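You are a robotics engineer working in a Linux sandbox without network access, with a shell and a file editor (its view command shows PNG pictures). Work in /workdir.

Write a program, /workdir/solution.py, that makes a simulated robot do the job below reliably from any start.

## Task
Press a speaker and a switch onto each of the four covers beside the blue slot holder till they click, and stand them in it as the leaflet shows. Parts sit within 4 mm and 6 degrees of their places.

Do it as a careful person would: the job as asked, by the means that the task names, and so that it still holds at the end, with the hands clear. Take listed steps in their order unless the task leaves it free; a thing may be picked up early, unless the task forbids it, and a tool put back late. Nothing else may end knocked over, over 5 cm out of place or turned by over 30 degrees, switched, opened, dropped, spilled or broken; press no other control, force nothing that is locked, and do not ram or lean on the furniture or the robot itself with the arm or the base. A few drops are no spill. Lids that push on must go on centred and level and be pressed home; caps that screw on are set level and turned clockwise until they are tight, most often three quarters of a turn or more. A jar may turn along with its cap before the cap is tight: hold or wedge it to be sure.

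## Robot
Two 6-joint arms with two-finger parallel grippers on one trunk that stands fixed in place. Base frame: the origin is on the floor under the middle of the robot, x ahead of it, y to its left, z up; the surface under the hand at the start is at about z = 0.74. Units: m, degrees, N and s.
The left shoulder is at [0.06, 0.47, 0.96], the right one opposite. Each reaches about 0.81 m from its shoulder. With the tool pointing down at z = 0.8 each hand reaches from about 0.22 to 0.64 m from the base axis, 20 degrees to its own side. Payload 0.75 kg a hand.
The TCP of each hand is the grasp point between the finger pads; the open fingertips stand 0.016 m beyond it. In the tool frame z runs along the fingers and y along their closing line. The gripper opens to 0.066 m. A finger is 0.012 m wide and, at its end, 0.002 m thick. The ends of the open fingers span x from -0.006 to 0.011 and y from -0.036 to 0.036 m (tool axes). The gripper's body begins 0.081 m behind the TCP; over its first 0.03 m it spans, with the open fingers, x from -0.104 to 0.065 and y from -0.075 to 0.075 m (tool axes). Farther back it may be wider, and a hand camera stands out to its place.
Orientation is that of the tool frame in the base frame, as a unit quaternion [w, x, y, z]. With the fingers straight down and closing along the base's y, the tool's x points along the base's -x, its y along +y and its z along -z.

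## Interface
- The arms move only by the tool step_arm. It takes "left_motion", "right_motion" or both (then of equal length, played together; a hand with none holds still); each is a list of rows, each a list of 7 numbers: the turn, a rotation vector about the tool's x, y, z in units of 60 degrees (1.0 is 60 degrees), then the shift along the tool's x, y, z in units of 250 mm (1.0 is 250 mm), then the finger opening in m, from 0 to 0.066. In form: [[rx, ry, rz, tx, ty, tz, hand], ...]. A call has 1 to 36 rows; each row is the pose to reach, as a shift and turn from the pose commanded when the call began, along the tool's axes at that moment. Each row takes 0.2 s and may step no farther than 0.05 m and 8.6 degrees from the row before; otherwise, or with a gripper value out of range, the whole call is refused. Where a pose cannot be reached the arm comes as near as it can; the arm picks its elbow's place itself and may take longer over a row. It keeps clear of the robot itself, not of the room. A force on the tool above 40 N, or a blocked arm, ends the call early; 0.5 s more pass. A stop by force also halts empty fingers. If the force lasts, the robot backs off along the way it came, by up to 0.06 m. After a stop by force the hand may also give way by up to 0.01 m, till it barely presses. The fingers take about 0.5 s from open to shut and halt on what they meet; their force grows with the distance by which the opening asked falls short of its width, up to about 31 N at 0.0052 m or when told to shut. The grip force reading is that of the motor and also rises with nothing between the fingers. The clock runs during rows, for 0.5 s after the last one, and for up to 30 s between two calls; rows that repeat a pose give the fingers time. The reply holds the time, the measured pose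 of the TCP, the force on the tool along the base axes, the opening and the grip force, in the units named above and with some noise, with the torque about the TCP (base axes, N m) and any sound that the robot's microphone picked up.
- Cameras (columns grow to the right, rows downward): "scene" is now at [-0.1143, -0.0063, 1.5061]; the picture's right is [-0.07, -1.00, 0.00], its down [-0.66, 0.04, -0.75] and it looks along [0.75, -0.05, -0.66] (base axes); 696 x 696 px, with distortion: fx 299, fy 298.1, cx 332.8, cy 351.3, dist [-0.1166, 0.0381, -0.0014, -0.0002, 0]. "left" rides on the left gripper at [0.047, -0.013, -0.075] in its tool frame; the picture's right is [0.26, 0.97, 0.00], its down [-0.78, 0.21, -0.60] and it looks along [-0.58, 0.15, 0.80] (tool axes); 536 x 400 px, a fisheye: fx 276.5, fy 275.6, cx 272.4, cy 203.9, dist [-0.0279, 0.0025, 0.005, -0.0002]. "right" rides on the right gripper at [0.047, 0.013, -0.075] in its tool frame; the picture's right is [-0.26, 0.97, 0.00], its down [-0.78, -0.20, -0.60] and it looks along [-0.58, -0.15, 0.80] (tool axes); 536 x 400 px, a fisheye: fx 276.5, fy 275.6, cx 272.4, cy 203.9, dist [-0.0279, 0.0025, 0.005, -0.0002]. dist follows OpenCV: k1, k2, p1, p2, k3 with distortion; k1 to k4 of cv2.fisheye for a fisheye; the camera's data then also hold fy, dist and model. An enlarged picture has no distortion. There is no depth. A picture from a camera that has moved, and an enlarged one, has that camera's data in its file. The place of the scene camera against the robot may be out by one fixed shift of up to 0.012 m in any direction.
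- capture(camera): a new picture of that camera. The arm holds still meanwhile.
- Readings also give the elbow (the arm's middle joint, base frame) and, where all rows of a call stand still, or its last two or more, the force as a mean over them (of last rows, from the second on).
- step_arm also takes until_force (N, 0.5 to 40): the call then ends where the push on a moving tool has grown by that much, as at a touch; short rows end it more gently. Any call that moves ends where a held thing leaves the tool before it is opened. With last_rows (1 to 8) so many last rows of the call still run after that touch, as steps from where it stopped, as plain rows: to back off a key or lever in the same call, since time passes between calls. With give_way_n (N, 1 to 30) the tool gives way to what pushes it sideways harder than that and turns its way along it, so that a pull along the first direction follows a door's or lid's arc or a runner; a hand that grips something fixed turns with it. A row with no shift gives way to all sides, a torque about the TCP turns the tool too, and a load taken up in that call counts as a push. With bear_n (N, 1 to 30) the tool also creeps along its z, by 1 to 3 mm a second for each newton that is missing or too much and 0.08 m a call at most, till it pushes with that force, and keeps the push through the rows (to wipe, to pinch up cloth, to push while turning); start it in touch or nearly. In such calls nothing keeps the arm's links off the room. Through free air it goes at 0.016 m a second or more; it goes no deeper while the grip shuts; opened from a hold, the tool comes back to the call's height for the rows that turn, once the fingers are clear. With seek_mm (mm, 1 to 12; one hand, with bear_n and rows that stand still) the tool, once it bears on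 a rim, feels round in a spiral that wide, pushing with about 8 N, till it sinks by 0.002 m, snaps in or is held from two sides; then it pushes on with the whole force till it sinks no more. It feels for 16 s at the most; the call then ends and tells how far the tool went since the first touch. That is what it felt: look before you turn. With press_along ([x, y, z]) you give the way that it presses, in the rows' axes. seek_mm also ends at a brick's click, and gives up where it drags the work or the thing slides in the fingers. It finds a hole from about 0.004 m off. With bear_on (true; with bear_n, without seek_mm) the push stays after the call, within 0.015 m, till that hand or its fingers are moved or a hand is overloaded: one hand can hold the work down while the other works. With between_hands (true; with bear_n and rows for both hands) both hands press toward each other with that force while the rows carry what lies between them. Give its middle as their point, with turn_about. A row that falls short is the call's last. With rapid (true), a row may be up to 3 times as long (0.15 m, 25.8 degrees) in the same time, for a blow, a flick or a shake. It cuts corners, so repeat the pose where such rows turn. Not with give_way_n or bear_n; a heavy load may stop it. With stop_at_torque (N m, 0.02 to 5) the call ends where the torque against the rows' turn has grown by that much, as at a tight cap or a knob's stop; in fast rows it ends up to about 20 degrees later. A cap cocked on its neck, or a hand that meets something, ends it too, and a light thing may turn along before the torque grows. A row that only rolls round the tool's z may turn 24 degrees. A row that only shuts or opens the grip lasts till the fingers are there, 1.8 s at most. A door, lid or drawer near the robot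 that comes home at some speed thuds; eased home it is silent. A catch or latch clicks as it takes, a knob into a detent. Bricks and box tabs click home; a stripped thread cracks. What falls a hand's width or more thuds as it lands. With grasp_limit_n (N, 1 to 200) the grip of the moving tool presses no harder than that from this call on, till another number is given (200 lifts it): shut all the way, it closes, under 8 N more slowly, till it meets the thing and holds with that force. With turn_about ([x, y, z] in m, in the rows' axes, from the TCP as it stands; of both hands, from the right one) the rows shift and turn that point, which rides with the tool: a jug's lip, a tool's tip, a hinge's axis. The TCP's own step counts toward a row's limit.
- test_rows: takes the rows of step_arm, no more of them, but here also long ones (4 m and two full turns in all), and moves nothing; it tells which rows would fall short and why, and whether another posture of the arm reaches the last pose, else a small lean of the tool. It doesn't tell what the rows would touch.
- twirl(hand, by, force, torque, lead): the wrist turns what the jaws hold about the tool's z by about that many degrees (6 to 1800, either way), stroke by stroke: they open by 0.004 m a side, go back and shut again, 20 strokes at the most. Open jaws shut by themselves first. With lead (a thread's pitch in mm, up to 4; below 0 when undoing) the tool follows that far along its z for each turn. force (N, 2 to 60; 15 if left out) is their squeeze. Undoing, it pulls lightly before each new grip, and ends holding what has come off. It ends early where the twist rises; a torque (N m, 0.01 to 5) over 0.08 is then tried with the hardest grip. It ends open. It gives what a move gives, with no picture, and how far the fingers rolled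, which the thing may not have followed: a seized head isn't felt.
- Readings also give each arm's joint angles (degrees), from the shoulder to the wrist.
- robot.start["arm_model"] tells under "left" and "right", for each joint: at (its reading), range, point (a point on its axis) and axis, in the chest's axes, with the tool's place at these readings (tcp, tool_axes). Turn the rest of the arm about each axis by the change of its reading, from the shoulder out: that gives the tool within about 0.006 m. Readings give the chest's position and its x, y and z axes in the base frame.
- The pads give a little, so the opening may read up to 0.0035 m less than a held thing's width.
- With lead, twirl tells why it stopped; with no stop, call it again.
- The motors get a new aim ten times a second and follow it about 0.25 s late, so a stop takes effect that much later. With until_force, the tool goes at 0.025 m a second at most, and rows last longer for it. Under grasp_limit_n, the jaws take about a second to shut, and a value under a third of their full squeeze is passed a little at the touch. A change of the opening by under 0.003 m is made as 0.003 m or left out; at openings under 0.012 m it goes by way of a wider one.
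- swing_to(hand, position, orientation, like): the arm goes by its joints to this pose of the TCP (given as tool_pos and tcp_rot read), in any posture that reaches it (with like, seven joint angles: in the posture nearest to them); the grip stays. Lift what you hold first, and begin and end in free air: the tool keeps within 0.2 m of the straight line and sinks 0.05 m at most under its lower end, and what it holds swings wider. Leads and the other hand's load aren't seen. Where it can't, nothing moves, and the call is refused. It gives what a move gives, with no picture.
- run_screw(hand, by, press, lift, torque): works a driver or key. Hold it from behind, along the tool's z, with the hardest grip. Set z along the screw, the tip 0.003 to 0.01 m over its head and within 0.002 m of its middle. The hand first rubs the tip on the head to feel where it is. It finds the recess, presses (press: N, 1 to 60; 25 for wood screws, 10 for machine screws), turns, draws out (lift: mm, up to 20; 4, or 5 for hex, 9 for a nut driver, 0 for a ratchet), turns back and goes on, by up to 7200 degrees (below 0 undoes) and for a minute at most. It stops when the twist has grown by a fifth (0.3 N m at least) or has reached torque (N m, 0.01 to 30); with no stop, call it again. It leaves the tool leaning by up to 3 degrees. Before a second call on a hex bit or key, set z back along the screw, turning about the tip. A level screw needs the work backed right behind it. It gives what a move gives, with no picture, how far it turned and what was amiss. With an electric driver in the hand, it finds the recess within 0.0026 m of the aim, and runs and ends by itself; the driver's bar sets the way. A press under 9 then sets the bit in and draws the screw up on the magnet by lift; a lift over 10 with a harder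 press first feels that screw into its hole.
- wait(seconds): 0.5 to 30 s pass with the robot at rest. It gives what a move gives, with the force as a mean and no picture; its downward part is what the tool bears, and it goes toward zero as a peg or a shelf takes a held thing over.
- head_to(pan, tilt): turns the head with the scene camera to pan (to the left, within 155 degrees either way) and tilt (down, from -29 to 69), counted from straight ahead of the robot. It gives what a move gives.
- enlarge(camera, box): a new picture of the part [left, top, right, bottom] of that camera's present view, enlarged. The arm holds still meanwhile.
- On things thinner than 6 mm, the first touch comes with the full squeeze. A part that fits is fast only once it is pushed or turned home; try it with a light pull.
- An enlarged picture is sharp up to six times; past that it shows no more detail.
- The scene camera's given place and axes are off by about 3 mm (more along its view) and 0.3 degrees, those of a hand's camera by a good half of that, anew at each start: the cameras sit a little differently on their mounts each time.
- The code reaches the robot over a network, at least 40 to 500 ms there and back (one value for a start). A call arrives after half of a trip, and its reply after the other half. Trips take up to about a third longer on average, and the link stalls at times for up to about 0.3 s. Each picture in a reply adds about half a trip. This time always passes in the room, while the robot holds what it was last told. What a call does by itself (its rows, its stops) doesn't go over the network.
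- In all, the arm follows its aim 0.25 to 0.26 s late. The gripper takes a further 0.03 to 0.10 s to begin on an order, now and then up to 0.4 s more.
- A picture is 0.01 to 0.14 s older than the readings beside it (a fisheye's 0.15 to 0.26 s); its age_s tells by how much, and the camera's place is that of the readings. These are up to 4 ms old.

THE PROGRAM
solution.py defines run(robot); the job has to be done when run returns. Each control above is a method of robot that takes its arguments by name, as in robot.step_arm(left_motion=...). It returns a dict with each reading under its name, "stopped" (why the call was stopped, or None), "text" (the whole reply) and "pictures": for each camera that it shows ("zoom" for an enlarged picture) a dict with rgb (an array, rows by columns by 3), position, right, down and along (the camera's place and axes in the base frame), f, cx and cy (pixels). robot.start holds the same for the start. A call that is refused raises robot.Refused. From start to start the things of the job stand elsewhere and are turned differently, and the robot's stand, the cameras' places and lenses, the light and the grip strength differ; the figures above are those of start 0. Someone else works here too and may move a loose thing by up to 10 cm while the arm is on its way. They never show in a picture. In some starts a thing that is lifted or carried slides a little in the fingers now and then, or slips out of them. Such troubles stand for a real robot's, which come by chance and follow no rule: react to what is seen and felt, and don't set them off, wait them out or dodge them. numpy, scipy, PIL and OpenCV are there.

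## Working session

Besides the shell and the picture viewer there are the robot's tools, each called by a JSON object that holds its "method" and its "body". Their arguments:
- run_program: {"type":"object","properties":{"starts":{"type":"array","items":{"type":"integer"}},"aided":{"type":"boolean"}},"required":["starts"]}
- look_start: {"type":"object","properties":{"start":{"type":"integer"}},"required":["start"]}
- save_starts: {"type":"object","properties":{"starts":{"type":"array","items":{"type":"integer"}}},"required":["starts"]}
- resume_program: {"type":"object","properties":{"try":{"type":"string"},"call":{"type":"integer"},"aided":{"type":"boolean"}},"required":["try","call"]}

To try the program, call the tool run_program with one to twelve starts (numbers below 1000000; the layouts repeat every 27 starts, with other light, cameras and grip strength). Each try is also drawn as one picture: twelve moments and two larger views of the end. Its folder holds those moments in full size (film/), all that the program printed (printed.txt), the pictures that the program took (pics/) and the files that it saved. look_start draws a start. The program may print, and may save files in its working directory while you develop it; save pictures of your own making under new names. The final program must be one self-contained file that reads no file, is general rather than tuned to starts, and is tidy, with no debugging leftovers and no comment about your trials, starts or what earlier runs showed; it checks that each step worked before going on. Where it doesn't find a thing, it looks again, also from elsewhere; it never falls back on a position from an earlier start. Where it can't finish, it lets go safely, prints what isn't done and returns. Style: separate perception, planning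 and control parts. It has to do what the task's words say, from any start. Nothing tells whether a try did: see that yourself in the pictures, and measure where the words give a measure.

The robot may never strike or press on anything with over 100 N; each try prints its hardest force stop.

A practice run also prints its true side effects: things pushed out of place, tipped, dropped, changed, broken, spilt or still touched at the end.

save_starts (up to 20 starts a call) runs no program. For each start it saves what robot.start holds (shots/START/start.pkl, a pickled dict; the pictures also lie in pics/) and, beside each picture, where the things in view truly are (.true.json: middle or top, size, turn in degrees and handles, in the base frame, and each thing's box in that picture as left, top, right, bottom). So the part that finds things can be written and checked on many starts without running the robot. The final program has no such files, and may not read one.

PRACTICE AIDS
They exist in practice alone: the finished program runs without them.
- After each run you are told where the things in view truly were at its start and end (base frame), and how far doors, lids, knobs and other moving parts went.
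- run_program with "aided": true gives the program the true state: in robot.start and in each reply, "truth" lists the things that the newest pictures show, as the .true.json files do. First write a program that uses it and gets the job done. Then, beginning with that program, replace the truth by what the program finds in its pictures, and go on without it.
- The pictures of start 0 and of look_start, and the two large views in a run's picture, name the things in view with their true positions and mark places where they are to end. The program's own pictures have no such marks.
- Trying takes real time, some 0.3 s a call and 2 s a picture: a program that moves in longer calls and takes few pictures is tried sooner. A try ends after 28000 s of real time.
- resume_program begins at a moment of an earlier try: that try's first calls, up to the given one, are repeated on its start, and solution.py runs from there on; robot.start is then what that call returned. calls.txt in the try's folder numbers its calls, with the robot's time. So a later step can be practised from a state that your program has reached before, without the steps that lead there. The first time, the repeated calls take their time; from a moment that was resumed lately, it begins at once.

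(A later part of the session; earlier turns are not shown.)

```bash
cd /workdir && cat src/c_models.py src/d_finding.py
```

```text
# ======================================================================================
# Perception, part 2: the shapes of the things.
# ======================================================================================

class Shape:
    """A body made of blocks (low corner, high corner and, if turned, a pose).

    Called with an eye's place it serves as a model: it gives the edges seen from there.
    """
    CORNERS = np.array(list(itertools.product((0, 1), repeat=3)))
    EDGES = [(a, a + b) for a in range(8) for b in (1, 2, 4) if not a & b]

    def __init__(self, blocks, spacing, least=3.0):
        self.solids, self.corners, edges, self.least = [], [], [], least
        for low, high, *T in blocks:
            T = T[0] if T else np.eye(4)
            corners = apply(T, np.where(self.CORNERS, high, low))
            self.solids.append(Solid.box(low, high).placed(T))
            self.corners.append(corners)
            edges += [segment(corners[a], corners[b], spacing) for a, b in self.EDGES
                      if np.linalg.norm(corners[a] - corners[b]) > 1.2 * spacing]
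        self.points, self.tangents = join(edges)

    def hides(self, eye, points):
        return np.any([solid.grown(-0.03).hides(eye, points) for solid in self.solids], 0)

    def __call__(self, eye):
        seen = ~self.hides(eye, self.points)
        return [(self.points[seen], self.tangents[seen], colour, 0, self.least)]

    def outline(self, eye, margin):
        """The edges with nothing of the body within `margin` on their outer side, running anticlockwise."""
        points, tangents = self(eye)[0][:2]
        outward = margin * unit(np.cross(points - eye, tangents))
        free = [~self.hides(eye, eye + 9 * (points + s * outward - eye))
                & ~self.hides(eye, eye + 9 * (points + 0.15 * s * outward - eye)) for s in (1, -1)]
        one_side = free[0] != free[1]
        return points[one_side], (tangents * np.where(free[0], 1, -1)[:, None])[one_side]


def rounded_outline(half, radius, spacing):
    parts = []
    for k, corner in enumerate([(1, 1), (-1, 1), (-1, -1), (1, -1)]):
        centre, out = np.r_[(half - radius) * corner, 0], turn(z=90 * k)[:3, 1]
        following = np.r_[(half - radius) * (-corner[1], corner[0]), 0]
        parts += [circle(centre, radius, 2, 90 * k, 90 * k + 90),
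                  segment(centre + radius * out, following + radius * out, spacing)]
    return join(parts)


def window(centre, half, spacing, z=0.0):
    corners = [np.r_[centre + np.array(half) * c, z] for c in [(1, 1), (1, -1), (-1, -1), (-1, 1)]]
    return join([segment(0.85 * a + 0.15 * b, 0.15 * a + 0.85 * b, spacing)
                 for a, b in zip(corners, corners[1:] + corners[:1])])


# Fingers, in the tool's frame: wedges that meet at their tips.
TIP = np.array([3.35, 0.0, 15.65])
TIP_WIDTH, TIP_THICKNESS = 9.9, 1.55


def finger_solids(opening):
    solids = []
    for s in (1, -1):
        normals = np.array([[0, 0, 1], [0, 0, -1], [1, 0, 0.19], [-1, 0, 0.35], [0, -s, -0.1], [0, s, 0.46]])
        inner = TIP + (0, s * opening / 2, 0)
        solids.append(Solid(normals, normals @ inner + (0, 97, TIP_WIDTH / 2, TIP_WIDTH / 2, 0, TIP_THICKNESS)))
    return solids


def fingers(opening):
    near, far = (TIP + (s * TIP_WIDTH / 2, opening / 2 - 0.1, 0) for s in (1, -1))
    outer = near + (0, TIP_THICKNESS, 0)
    points, tangents = join([segment(outer + np.array([0.19, 0.46, -1]) * 30, outer, 1.0),
                             segment(0.9 * near + 0.1 * far, 0.1 * near + 0.9 * far, 0.7),
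                             segment(far, far + np.array([-0.35, 0.1, -1]) * 40, 1.5)])
    edges = join([(points * (1, s, 1), tangents * (s, 1, s)) for s in (1, -1)])
    return lambda eye: [(*edges, brightness, 1, 5.0)]


# Cover: origin under the middle of the plate, y toward the battery end, z toward the parts.
COVER_HALF = np.array([62.5, 75.0])
PLATE = 1.8
COVER_BLOCKS = [Solid.box((-58, 29, 0), (53, 48, 18.5)), Solid.box((-58, 48, 0), (54, 69.5, 18.5))]
COVER_SLOT = np.array([45.1, -7.9])
COVER_TERMINALS = np.array([(50, 38.3, 18), (-4, 57, 18), (-56, 38, 18), (-56, 57, 18)])
COVER_OUTLINE = join([rounded_outline(COVER_HALF, 9.0, 3.0),
                      window(COVER_SLOT, (2.1, 5.4), 2.0), window((-36.1, 20.9), (4.3, 3.4), 2.0)])


def lying_cover(eye):
    points, tangents = COVER_OUTLINE[0] + (0, 0, PLATE), COVER_OUTLINE[1]
    seen = ~np.any([block.hides(eye, points) for block in COVER_BLOCKS], 0)
    return [(points[seen], tangents[seen], greenness, 1, 3.0)]


# Speaker: origin under its middle, z toward the magnet, the copper tab toward -y.
SPEAKER_RADIUS, SPEAKER_RIM, SPEAKER_HEIGHT = 11.45, 2.9, 5.8
SPEAKER_TAB = np.array([0.0, -9.1, 3.7])
SPEAKER_SOLIDS = [Solid.disc((0, 0), SPEAKER_RADIUS, 0, SPEAKER_RIM), Solid.disc((0, 0), 7.0, 0, SPEAKER_HEIGHT)]


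def speaker(eye):
    foot, rim, magnet = (circle((0, 0, z), radius, 60) for z, radius in
                         ((0, SPEAKER_RADIUS), (SPEAKER_RIM, SPEAKER_RADIUS), (SPEAKER_HEIGHT, 6.8)))
    points, tangents = join([foot, rim, magnet, window(SPEAKER_TAB[:2], (4.7, 1.4), 0.5, SPEAKER_TAB[2])])
    seen = ~np.any([solid.grown(-0.3).hides(eye, points) for solid in SPEAKER_SOLIDS], 0)
    return [(points[seen], tangents[seen], colour, 0, 3.0)]


# Switch: origin in the middle of the flange's knob side, z toward the pins, the knob toward -y.
SWITCH_HALF = np.array([3.45, 13.7])
SWITCH_BLOCKS = [((-3.25, -13.7, 0), (3.25, 13.7, 0.6)), ((-3.45, -8.6, 0.2), (3.45, 8.6, 5.95)),
                 ((-3.3, -8.45, 5.95), (3.3, 8.45, 6.75)), ((-1.8, -4.5, -4.25), (1.8, -0.75, 0))]
SWITCH_PINS = [((x - 0.2, y - 0.4, 6.75), (x + 0.2, y + 0.4, 10.3))
               for x in (-1.45, 1.45) for y in (-6.1, -2.03, 2.03, 6.1)]
SWITCH = Shape(SWITCH_BLOCKS + SWITCH_PINS, 0.7)
SWITCH_KNOB = np.array([0.0, -2.7, -2.8])
SWITCH_MIDDLE = np.array([0.0, 0.0, 3.0])
SWITCH_HOLES = [join([circle((0, y, z), 1.1, 10) for y in (-11.1, 11.1)]) for z in (-0.01, 0.61)]
SWITCH_FACE = join([SWITCH_HOLES[0], window((0, 0), (2.0, 5.2), 0.7, -0.01)])


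def switch(eye):
    points, tangents = SWITCH_HOLES[1] if eye[2] > 0 else SWITCH_FACE
    seen = ~SWITCH.hides(eye, points) & (abs(eye[2]) > 0.25 * np.linalg.norm(eye))
    return [(*distinct(*join([SWITCH(eye)[0][:2], (points[seen], tangents[seen])]), eye, 0.7), colour, 0, 2.0)]


# Holder: origin on the table under its middle, the label toward -y. A slot's origin is the middle of its floor.
HOLDER_HALF, HOLDER_TOP = np.array([71.9, 89.5]), 2.9
HOLDER_LABEL = np.array([0.0, -86.0, HOLDER_TOP])
SLOTS = [shift(0, -71.65 + 45 * k, HOLDER_TOP) @ turn(x=-11.8) for k in range(4)]
HOLDER = Shape([((*-HOLDER_HALF, 0), (*HOLDER_HALF, HOLDER_TOP)),
                (HOLDER_LABEL - (20, 3.5, 0.01), HOLDER_LABEL + (20, 3.5, 0.01))]
               + [((-67.9, 2, 0), (67.9, 6.95, 36.1), slot) for slot in SLOTS]
               + [((-67.9, -7.2, -2), (67.9, -6.2, 23.9), slot) for slot in SLOTS], 5.0)


def holder_outline(eye):
    return [(*HOLDER.outline(eye, 3.0), blueness, -1, 3.0)]


# Parts board: origin on the table under its middle, the speakers' pedestals toward +y.
BOARD_HALF, BOARD_TOP = np.array([72.0, 43.0]), 6.0
BOARD_COLUMNS = (-54, -18, 18, 54)
PEDESTALS = [shift(x, 22, 13) for x in BOARD_COLUMNS]
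BOARD = Shape([((*-BOARD_HALF, 0), (*BOARD_HALF, BOARD_TOP))]
              + [((x - 4, y - 4, BOARD_TOP), (x + 4, y + 4, 14)) for x in BOARD_COLUMNS for y in (-30.5, -9.5)], 2.0)


# ======================================================================================
# Perception, part 3: finding the things in a picture.
# ======================================================================================

def slack(across, turning, height=0.01, tilt=0.01):
    """How far a thing that lies on the table may be from its guessed pose."""
    return (across, across, height, tilt, tilt, turning)


def levelled(T, eye, z=TABLE):
    """The pose T slid along the line of sight to the height z and laid flat."""
    p = eye + (T[:3, 3] - eye) * (z - eye[2]) / (T[2, 3] - eye[2])
    return flat(p[0], p[1], yaw_of(T), z)


def tint(rgb, a, b):
    return (rgb[..., a] - rgb[..., b]) / (rgb[..., a] + rgb[..., b] + 10)


def off_mat(rgb):
    """1 where a colour is not green or blue, falling to 0 on the mats and the holder."""
    return np.clip((0.22 - tint(rgb, 1, 0)) / 0.12, 0, 1)


def patch(view, T, radius):
    """The colours within a square about the origin of the pose T."""
    across = np.linspace(-radius, radius, 9)
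    return view.rectified(T, across, across).reshape(-1, 3)


class TopView:
    """A part of a picture laid flat on a level plane."""

    def __init__(self, view, centre, half, z, grain):
        self.grain, self.z = grain, z
        self.xs, self.ys = (np.arange(c - half, c + half, grain) for c in centre[:2])
        self.rgb = view.rectified(shift(z=z), self.xs, self.ys)
        self.points = np.stack(np.broadcast_arrays(self.xs[None, :], self.ys[:, None], z), -1)
        self.seen = view.shows(self.points.reshape(-1, 3)).reshape(self.rgb.shape[:2])

    def rectangles(self, inside, outside, half, count):
        """The best places for a rectangle filled with the `inside` map and bordered by the `outside` map."""
        inside, outside = (np.where(self.seen, m, 0.5).astype(np.float32) for m in (inside, outside))
        across = self.grain * np.arange(-(n := int((np.hypot(*half) + 12) / self.grain)), n + 1)
        grid = np.stack(np.meshgrid(across, across), -1)
        yaws, scores = np.arange(0, 180, 4), []
        for yaw in yaws:
            beyond = (np.abs(grid @ turn(z=yaw)[:2, :2]) - half).max(-1)
            masks = (beyond < 0, (beyond < 0) & (beyond > -10), (beyond > 0) & (beyond < 10))
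            scores.append(sum(cv2.filter2D(m, -1, np.float32(mask / mask.sum()), borderType=cv2.BORDER_CONSTANT)
                              for m, mask in zip((inside, inside, outside), masks)) / 3)
        best, which, found = np.max(scores, 0), np.argmax(scores, 0), []
        for _ in range(count):
            at = np.unravel_index(best.argmax(), best.shape)
            found.append((float(best[at]), flat(*self.points[at][:2], yaws[which[at]])))
            best[np.linalg.norm(self.points - self.points[at], axis=-1) < 1.6 * min(half)] = 0
        return found


def reaches(view, point, widest):
    """Shrinking widths of edge searches in pixels, the first one `widest` mm at that point."""
    first = max(3.0, widest * view.f[0] / np.linalg.norm(point - view.eye))
    return np.geomspace(first, 2.0, 3 + int(np.log2(first)))


def locate(view, model, guess, room, reach, grain, turns=(0,), channel=colour):
    """Fits a model that may lie `reach` mm from the guess, turned by one of the `turns`; `grain` is in mm."""
    edges = EdgeMap(view, grain * view.f[0] / np.linalg.norm(guess[:3, 3] - view.eye), channel)
    T = max((edges.slide(model, guess @ turn(z=a), reach) for a in turns), key=lambda found: found[0])[1]
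    sight = inv(guess)[:3, :3] @ (T[:3, 3] - view.eye)
    along = np.square(room[:3])
    back = apply(inv(guess), T[:3, 3]) @ (sight / along) / (sight @ (sight / along))
    T = shift(*back * (view.eye - T[:3, 3])) @ T
    return Fit([view], model, T, room, reaches(view, T[:3, 3], 3 * grain))


def battery_end_shows(view, T):
    """How plainly the battery terminals and the switch's slot lie where this pose has them."""
    spots = [brightness(patch(view, T @ shift(*p), 3.5)) for p in COVER_TERMINALS]
    return (np.mean([np.log((s.max() + 5) / (np.median(s) + 5)) for s in spots])
            + np.max(1 - off_mat(patch(view, T @ shift(*COVER_SLOT, 1), 3))) / 2)


def find_covers(view, centre, half, count, tilt=0.3):
    top = TopView(view, centre, half, TABLE + PLATE, 3.0)
    bare = off_mat(top.rgb)
    value = brightness(top.rgb)[..., 0]
    mat = np.median(value[top.seen & (bare < 0.5)]) if (top.seen & (bare < 0.5)).any() else 100
    found = []
    for score, T in top.rectangles(bare * np.clip(2.6 - 1.5 * value / mat, 0, 1), 1 - bare, COVER_HALF, count):
        if score > 0.68:
            fits = [Fit([view], lying_cover, T @ turn(z=a), slack(8, 4, 8, tilt), reaches(view, T[:3, 3], 9))
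                    for a in (0, 180)]
            fit = max(fits, key=lambda f: battery_end_shows(view, f.T))
            if fit.share > 0.5 and fit.hits > 40:
                found.append(fit)
    return found


def find_holder(view):
    """Finds the blue holder by its white label."""
    blue = np.uint8((tint(view.rgb, 2, 1) > 0.15) & (tint(view.rgb, 2, 0) > 0.25))
    count, labels, stats, middles = cv2.connectedComponentsWithStats(blue)
    if count < 2:
        return None
    biggest = 1 + stats[1:, cv2.CC_STAT_AREA].argmax()
    hull = cv2.fillConvexPoly(np.zeros_like(blue), cv2.convexHull(cv2.findNonZero(np.uint8(labels == biggest))), 1)
    white = np.uint8(hull & (view.rgb[..., 0] > 0.8 * np.median(view.rgb[labels == biggest][:, 2])))
    count, labels, stats, _ = cv2.connectedComponentsWithStats(white)
    if count < 2:
        return None
    label = view.on_level(np.argwhere(labels == 1 + stats[1:, cv2.CC_STAT_AREA].argmax())[:, ::-1], TABLE + HOLDER_TOP)
    along = np.linalg.svd(label - label.mean(0), full_matrices=False)[2][0]
    T = flat(*label.mean(0)[:2], np.degrees(np.arctan2(along[1], along[0])))
    if apply(inv(T), view.on_level(middles[biggest], TABLE + 20))[1] < 0:
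        T = T @ turn(z=180)
    return fit_holder(view, T @ shift(y=-HOLDER_LABEL[1]), slack(5, 4, 8, 0.3), 8)


def fit_holder(view, guess, room, reach):
    rough = locate(view, holder_outline, guess, room, reach, 1.5, (-3, 0, 3), blueness)
    fit = Fit([view], HOLDER, rough.T, room, (2, 2))
    return fit if rough.share > 0.5 and fit.share > 0.45 else None


def fit_cover(view, guess, room, reach):
    fit = locate(view, lying_cover, guess, room, reach, 1.5, (-6, -3, 0, 3, 6), greenness)
    return fit if fit.share > 0.75 and fit.hits > 40 else None


def find_board(view, centre, half):
    top = TopView(view, centre, half, TABLE + BOARD_TOP, 2.0)
    bare, value = off_mat(top.rgb), brightness(top.rgb)[..., 0]
    white = bare * np.clip(4 * value / np.percentile(value[top.seen], 97) - 1.8, 0, 1)
    fits = [Fit([view], BOARD, T @ turn(z=a), slack(4, 3), reaches(view, T[:3, 3], 4))
            for score, T in top.rectangles(white, 1 - bare, BOARD_HALF, 2) if score > 0.65 for a in (0, 180)]
    return max(fits, key=lambda f: f.hits, default=None)


def crossing(eyes, points):
    """The point nearest to the lines of sight from the eyes through the points."""
    across = [np.eye(3) - np.outer(d, d) for d in unit(np.array(points) - eyes)]
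    return np.linalg.solve(sum(across), sum(m @ eye for m, eye in zip(across, eyes)))


def knob_shows(views, T):
    """How plainly the black knob lies where this pose of a switch has it, and not at its slot's other end."""
    evidence = 0.0
    for view in views:
        darkness = []
        for side in (1, -1):
            points = SWITCH_KNOB * (1, side, 1) + 0.9 * (2 * Shape.CORNERS - 1)
            seen = ~np.any([s.hides(apply(inv(T), view.eye), points) for s in SWITCH.solids[:3]], 0)
            rgb = view.colours(view.pixels(apply(T, points)))
            darkness.append(np.mean(seen * (np.log(rgb.max(1) + 10) + 4 * np.abs(tint(rgb, 1, 0)))))
            darkness[-1] = darkness[-1] / max(seen.mean(), 1e-6), seen.mean()
        evidence += (darkness[1][0] - darkness[0][0]) * min(darkness[0][1], darkness[1][1])
    return evidence


class SwitchFinder:
    def __init__(self):
        self.templates = Templates(switch, SWITCH_MIDDLE, 16, 0.6)

    def find(self, views, point, reach):
        """The switch within `reach` mm of the point, however it lies, from two views."""
        eyes = np.array([view.eye for view in views])
        maps = [EdgeMap(view, 0.5 * view.f[0] / np.linalg.norm(point - view.eye)) for view in views]
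        guesses = []
        for view in views:
            for T in self.templates.search(view, point, reach, 30):
                (a, A), (b, B) = (edges.slide(switch, T, 1 if edges.view is view else 5) for edges in maps)
                middle = crossing(eyes, [apply(A, SWITCH_MIDDLE), apply(B, SWITCH_MIDDLE)])
                guesses.append((a + b, shift(*middle - apply(T, SWITCH_MIDDLE)) @ T))
        guesses.sort(key=lambda guess: -guess[0])
        best = self.best(views, [T for _, T in guesses[:6]])
        about = shift(*SWITCH_MIDDLE)
        best = self.best(views, [best.T @ about @ turn(y=roll) @ inv(about) for roll in (-20, -10, 0, 10, 20)])
        return self.refine(views, max((best.T, best.T @ turn(z=180)), key=lambda T: knob_shows(views, T)))

    def best(self, views, guesses):
        return max((self.refine(views, T) for T in guesses), key=lambda fit: fit.share * fit.hits ** 0.5)

    @staticmethod
    def refine(views, guess):
        per_mm = views[0].f[0] / np.linalg.norm(guess[:3, 3] - views[0].eye)
        return Fit(views, switch, guess, (2, 2, 2, 12, 12, 12), np.r_[1.3, 1.0, 0.7, 0.5, 0.35, 0.3] * per_mm, 0.3 * per_mm)
```

```bash
cd /workdir && cat src/e_arm.py src/f_calibration.py src/g_planning.py src/h_task.py
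```

```text
# ======================================================================================
# Control: one arm with its gripper and camera. Poses are true ones, not those of the readings.
# ======================================================================================

class Trouble(Exception):
    """A step did not work."""


class Stopped(Trouble):
    """A move was ended early by the robot."""


OPEN = 66.0
STIFFNESS = np.array([43.0, 284.0, 284.0, 10.4, 37.0, 10.4])     # of the joints, N m per radian


class Arm:
    def __init__(self, robot, side):
        self.robot, self.side = robot, side
        self.sign = 1 if side == "left" else -1
        self.chain = Chain(robot.start["arm_model"][side], robot.start["chest position"])
        self.shoulder = self.chain.points[1]
        self.offsets, self.base = np.zeros(6), np.eye(4)
        self.read(robot.start)
        self.lens = View(robot.start["pictures"][side])
        self.mount = inv(self.tool) @ self.lens.T
        self.command, self.asked_opening = self.q.copy(), self.opening
        self.heading = np.zeros(6)

    # ---- readings

    def read(self, reply):
        """Takes in a reply; the tool's pose in it sharpens the rounded joint angles."""
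        def value(name):
            return np.array(reply[f"{self.side}_{name}"], float)

        q, T = value("joint angles")[Chain.USED], pose(from_quaternion(value("tcp_rot")), 1000 * value("tool_pos"))
        reached, J = self.chain.jacobian(q)
        error = np.r_[T[:3, 3] - reached[:3, 3], rotvec(T[:3, :3] @ reached[:3, :3].T)]
        self.q = q + np.linalg.solve(J.T @ J + 4 * np.eye(6), J.T @ error)
        self.opening = 1000 * float(value("opening"))
        self.force = value("mean force" if f"{self.side}_mean force" in reply else "ft_force")

    def place(self, q):
        return self.base @ self.chain.forward(q + self.offsets)

    @property
    def tool(self):
        return self.place(self.q)

    def bearing(self, point):
        return np.degrees(np.arctan2(point[1] - self.shoulder[1], point[0] - self.shoulder[0]))

    def look(self, point, span):
        """An enlarged picture, about `span` mm wide at that point."""
        self.lens.T = self.tool @ self.mount
        size = np.array(self.lens.rgb.shape[1::-1])
        half = min(self.lens.f[0] * span / 2 / np.linalg.norm(point - self.lens.eye), size[1] / 2)
        middle = np.clip(self.lens.pixels(np.asarray(point, float)), half, size - half)
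        box = [int(a) for a in np.r_[middle - half, middle + half]]
        view = View(self.robot.enlarge(camera=self.side, box=box)["pictures"]["zoom"])
        view.T = self.tool @ self.mount
        view.screens = [solid.grown(0.5).placed(self.tool) for solid in finger_solids(self.opening)]
        return view

    # ---- kinematics

    def solve(self, T, near):
        q = self.chain.inverse(inv(self.base) @ T, near + self.offsets)
        return None if q is None else q - self.offsets

    def posture(self, T, near=None):
        """The elbow-up joint angles for a pose that lie nearest to `near`; None if there are none."""
        near = self.q if near is None else near
        for bend in (70, -40):
            q = self.solve(T, np.array([-self.bearing(T[:3, 3]), 20, 80, 0, bend, 0]))
            if q is not None:
                options = [wrap(q), wrap(q * (1, 1, 1, 1, -1, 1) + (0, 0, 0, 180, 0, 180))]
                options = [self.solve(T, o) for o in options if self.chain.room(o) > 3 and abs(o[3]) < 135]
                options = [o for o in options if o is not None and o[2] > 12]
                if options:
                    return min(options, key=lambda o: np.abs(o - near).sum() + abs(o[3]))
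        return None

    def line(self, T, q, pace):
        """Joint angles along the straight line from the posture q to the pose T."""
        start, path = self.place(q), []
        distance, angle = gap(start, T)
        for t in easing(max(distance / pace, angle * 3 / pace)):
            q = self.solve(blend(start, T, t), q)
            if q is None or self.chain.room(q) < 1:
                raise Trouble(f"the {self.side} arm cannot reach {T[:3, 3].round()}")
            path.append(q)
        return path

    def sweep(self, goal, q, pace):
        """Joint angles evenly from the posture q to the posture `goal`."""
        distance = gap(self.place(q), self.place(goal))[0]
        return [q + t * (goal - q) for t in easing(max(distance / pace, np.abs(goal - q).max() * 3 / pace))]

    @staticmethod
    def play_of(q):
        """How far the command must lie from a joint to move it backward and forward."""
        return (np.array([-0.12, -1.85 - 0.023 * q[1], -0.7, -0.1, -0.1, -0.05]),
                np.array([0.14, -0.25, 0.0, 0.1, 0.1, 0.05]))

    # ---- moves

    def send(self, commands, **options):
        """Plays joint commands as rows; gives the robot's replies as one text."""
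        fine = [self.command]
        for command in commands:
            distance, angle = gap(self.chain.forward(fine[-1]), self.chain.forward(command))
            fine += list(np.linspace(fine[-1], command, 2 + int(max(distance / 110, angle / 20)))[1:])
        text = ""
        for first in range(1, len(fine), 36):
            origin = inv(self.chain.forward(self.command))
            poses = [origin @ self.chain.forward(c) for c in fine[first:first + 36]]
            rows = [[float(a) for a in np.r_[rotvec(T) / 60, T[:3, 3] / 250, self.asked_opening / 1000]] for T in poses]
            rapid = (np.array([gap(a, b) for a, b in zip([np.eye(4)] + poses, poses)]) > (48, 8.3)).any()
            reply = self.robot.step_arm(**{f"{self.side}_motion": rows}, rapid=bool(rapid), **options)
            self.read(reply)
            self.command = fine[first:first + 36][-1]
            text += reply["text"]
            if reply["stopped"]:
                self.command = self.q.copy()
                raise Stopped(f"{self.side} arm: {reply['stopped']}")
        return text

    def lead(self, path):
        """Commands that make the joints follow a path in spite of their friction."""
        commands, command, before = [], self.command, self.q
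        for k, q in enumerate(path):
            low, high = self.play_of(q)
            way = np.sign(q - before) * (np.abs(q - before) > 0.01)
            ahead = np.where(way > 0, high, low)
            taken_up = np.where(way != 0, before + ahead, command)
            if k == 0 and np.abs(taken_up - command).max() > 0.8:
                commands.append(taken_up)
            command, before = np.where(way != 0, q + ahead, command), q
            self.heading = np.where(way != 0, way, self.heading)
            commands.append(command)
        return commands

    def follow(self, path):
        self.send(self.lead(path))

    def move(self, *poses, pace=35):
        """Along straight lines through the poses, `pace` mm a row at most."""
        path = [self.q]
        for T in poses:
            path += self.line(T, path[-1], pace)
        self.follow(path[1:])

    def travel(self, T, height, pace=50, goal=None):
        """To a pose by way of free air: up to `height`, across by the joints, and down."""
        def raised(T):
            return shift(z=max(0, height - T[2, 3])) @ T

        goal = self.posture(T) if goal is None else goal
        if goal is None:
            raise Trouble(f"the {self.side} arm cannot reach {T[:3, 3].round()}")
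        up = [self.q] + self.line(raised(self.tool), self.q, pace)
        down = self.line(raised(T), goal, pace)[::-1] + [goal]
        self.follow(up[1:] + self.sweep(down[0], up[-1], pace) + down[1:])

    def swing(self, T):
        """By the robot's own joint move, which also makes the commanded pose known."""
        q = self.posture(T)
        command = q + np.mean(self.play_of(q), 0)
        aimed = self.chain.forward(command)
        self.read(self.robot.swing_to(hand=self.side, position=[float(a) for a in aimed[:3, 3] / 1000],
                                      orientation=to_quaternion(aimed),
                                      like=[float(a) for a in np.insert(q, 2, 0)]))
        self.command, self.heading = command, np.zeros(6)

    def inner_command(self):
        """The joint command that the robot holds: its wrist settles a little off the turn asked."""
        aimed, command = self.chain.forward(self.command)[:3, 3], np.r_[self.command[:3], self.q[3:]]
        for _ in range(2):
            T, J = self.chain.jacobian(command)
            command[:3] += np.linalg.solve(J[:3, :3], aimed - T[:3, 3])
        return command

    def nudge(self, goal, point=TIP):
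        """A short shift, with no turn asked, that brings a point of the tool to the goal."""
        inner = self.inner_command()
        low, high = self.play_of(self.q)
        lag = inner - self.q
        low = np.where((self.heading < 0) & (lag < low + 0.3) | (lag < low), lag, low)
        high = np.where((self.heading > 0) & (lag > high - 0.3) | (lag > high), lag, high)
        low[3:] = high[3:] = 0
        rates = np.linalg.inv(self.chain.jacobian(inner)[1])[:, :3]

        def outcome(by):
            return np.clip(self.q, inner + rates @ by - high, inner + rates @ by - low)

        wanted = goal - apply(self.tool, point)
        by = least_squares(lambda by: np.r_[apply(self.place(outcome(by)), point) - goal, 0.03 * (by - wanted)],
                           wanted, x_scale=5.0).x
        start, before = self.chain.forward(self.command), self.q
        count = 1 + int(np.linalg.norm(by) / 3)
        self.send([self.chain.inverse(shift(*by * (k + 1) / count) @ start, self.command) for k in range(count)])
        self.heading = np.where(np.abs(self.q - before) > 0.03, np.sign(self.q - before), self.heading)

    def creep(self, goal, way, tolerance, point=TIP, stride=2.2, touch=4.0):
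        """Brings a point of the tool to the goal along `way`, in short steps; False where it meets something."""
        free = self.force @ way
        for _ in range(int(max(0, (goal - apply(self.tool, point)) @ way) / stride) + 3):
            error = goal - apply(self.tool, point)
            if np.linalg.norm(error) < tolerance:
                break
            self.nudge(goal - way * max(0, error @ way - stride), point)
            if free - self.force @ way > touch:
                return False
        return True

    def approach(self, T, start, tolerance=0.3, point=TIP, way=None):
        """Comes to a pose along the fingers, creeping over the last `start` mm."""
        way = T[:3, 2] if way is None else way
        self.move(shift(*(-start * way)) @ T, pace=20)
        return self.creep(apply(T, point), way, tolerance, point)

    def pushing(self, force):
        """The change of the joint command that makes the resting tool push with that force."""
        return np.degrees(np.degrees(self.chain.jacobian(self.q)[1][:3].T @ force) / 1000 / STIFFNESS)

    def grip(self, opening, limit=200):
        self.asked_opening = opening
        self.send([self.command], grasp_limit_n=limit)


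def easing(rows):
    """Fractions of a way that takes about so many rows at full pace, with a gentle start and end."""
    count = int(np.ceil(rows))
    if rows < 0.15:
        return np.ones(1)
    speeds = np.r_[0.4, np.ones(count), 0.45, 0.12]
    return np.cumsum(speeds) / speeds.sum()


# ======================================================================================
# Perception, part 4: where the hands and their cameras truly are.
# ======================================================================================

def calibrate_mount(arm):
    """Finds the camera's place on the hand from a picture of the fingertips."""
    view = arm.look(apply(arm.tool, TIP - (0, 0, 8)), 80)
    view.screens = []
    fit = Fit([view], fingers(arm.opening), arm.tool, (3, 3, 3, 0.1, 0.1, 0.1), reaches(view, arm.tool[:3, 3], 5))
    if fit.share < 0.6:
        return False
    arm.mount = inv(fit.T) @ view.T
    return True


class Calibration:
    """Estimates the arms' joint offsets, and the places of marks on the table, from sightings of the marks."""
    SPREAD = np.array([0.6, 0.6, 0.6, 0.12, 0.12, 0.12])
    LIKELY = np.array([1, 1, 1, 3, 3, 2, 3, 3, 3, 0.5, 0.5, 0.5])

    def __init__(self, arms, marks):
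        self.arms, self.first, self.marks = arms, list(marks), list(marks)
        self.sightings = []
        self.values = np.zeros(12 * len(arms) + 3 * len(marks) + 2)

    def note(self, arm, view, mark, fit):
        weights = np.linalg.inv(np.linalg.cholesky(fit.covariance + np.diag(self.SPREAD ** 2)))
        self.sightings.append((arm, arm.q.copy(), mark, inv(fit.T) @ view.T @ inv(arm.mount), weights))

    def adopt(self, values):
        for arm, own in zip(self.arms, values[:12 * len(self.arms)].reshape(-1, 12)):
            centre = shift(400, 0, TABLE)
            arm.offsets, arm.base = own[:6], centre @ step(own[6:]) @ inv(centre)
        self.scene_shift = shift(*values[-2:])
        self.marks = [self.scene_shift @ T @ flat(*own, 0)
                      for T, own in zip(self.first, values[12 * len(self.arms):-2].reshape(-1, 3))]

    def misfits(self):
        return np.array([weights @ unstep(seen @ inv(arm.place(q)) @ self.marks[mark])
                         for arm, q, mark, seen, weights in self.sightings]).reshape(-1, 6)

    def solve(self):
        likely = np.r_[np.tile(self.LIKELY, len(self.arms)), np.tile([2.5, 2.5, 0.4], len(self.marks)), 10, 10]

        def errors(values):
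            self.adopt(values)
            return np.r_[(self.misfits() * trust).ravel(), values / likely]

        trust = 1.0
        for _ in range(4):
            e = errors(self.values)
            J = np.stack([(errors(self.values + 1e-3 * d) - e) * 1e3 for d in np.eye(len(likely))], 1)
            self.values = self.values - np.linalg.lstsq(J, e, rcond=None)[0]
            self.adopt(self.values)
            trust = 1 / np.sqrt(1 + (self.misfits() ** 2).sum(1, keepdims=True) / 25)


# ======================================================================================
# Planning
# ======================================================================================

def rest_pose(arm):
    return aim((330, 450 * arm.sign, 950))


def viewpoint(arm, point, distance, yaw, lean, slant=15):
    """The tool pose at which the camera sees a point `slant` degrees off the tool's axis, toward the fingers."""
    T = aim((0, 0, 0), yaw, lean)
    sight = arm.mount[:3, 3] + distance * unit(np.array([-np.tan(np.radians(slant)), 0.1 * arm.sign, 1]))
    return shift(*(point - T[:3, :3] @ sight)) @ T


# ======================================================================================
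# The job
# ======================================================================================

class Job:
    def __init__(self, robot):
        self.robot = robot
        self.left, self.right = self.arms = [Arm(robot, side) for side in SIDES]
        self.scene_shift = np.eye(4)

    def overview(self, point, span):
        """An enlarged picture of the scene camera, about `span` mm wide at that point."""
        self.robot.head_to(pan=0, tilt=52)
        wide = View(self.robot.capture(camera="scene")["pictures"]["scene"])
        middle, half = wide.pixels(np.asarray(point, float)), wide.f[0] * span / 2 / np.linalg.norm(point - wide.eye)
        box = [int(a) for a in np.r_[middle - half, middle + half]]
        view = View(self.robot.enlarge(camera="scene", box=box)["pictures"]["zoom"])
        view.T = self.scene_shift @ view.T
        return view

    def survey(self):
        for arm in self.arms:
            arm.asked_opening = 44
            arm.swing(aim((400, 420 * arm.sign, 960), -20 * arm.sign, 60))
            arm.grip(44)
            if not calibrate_mount(arm):
                raise Trouble("fingers not seen")
            arm.asked_opening = OPEN
            arm.travel(rest_pose(arm), 900)
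        view = self.overview((530, 130, TABLE), 400)
        self.holder = levelled(find_holder(view).T, view.eye)
        centre = apply(self.holder, (260, -60, 0))
        view = self.overview(centre, 680)
        self.covers = [levelled(fit.T, view.eye) for fit in find_covers(view, centre, 330, 6)]

    def calibrate(self):
        marks = [self.holder] + self.covers
        calibration = Calibration(self.arms, marks)
        for arm in self.arms:
            covers = sorted(range(1, len(marks)), key=lambda k: np.linalg.norm(marks[k][:2, 3] - arm.shoulder[:2]))
            other = 0 if arm is self.left else covers[1]
            for mark, roll, lean in ((covers[0], 0, 15), (covers[0], 70, 15), (other, 60, 20), (other, 0, 0),
                                     (other, -70, 20), (covers[2 if other else 1], 0, 40)):
                point = calibration.marks[mark][:3, 3]
                poses = [viewpoint(arm, point, 250 + 40 * k, arm.bearing(point) + (roll * 0.7 ** k) * arm.sign,
                                   lean + 7 * k) for k in range(4)]
                poses = [T for T in poses if arm.posture(T) is not None]
                if not poses:
                    continue
                arm.travel(poses[0], 880)
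                view = arm.look(point, 290)
                if any(s[0] is arm for s in calibration.sightings):
                    fit = (fit_cover if mark else fit_holder)(view, calibration.marks[mark], slack(10, 3, 10, 3), 30)
                else:
                    fit = min(find_covers(view, point, 150, 2, tilt=4), key=lambda f: gap(f.T, marks[mark])[0])
                if fit:
                    calibration.note(arm, view, mark, fit)
                    calibration.solve()
            arm.travel(rest_pose(arm), 900)
        self.scene_shift = calibration.scene_shift
        self.holder, *self.covers = calibration.marks
        self.calibration = calibration
```

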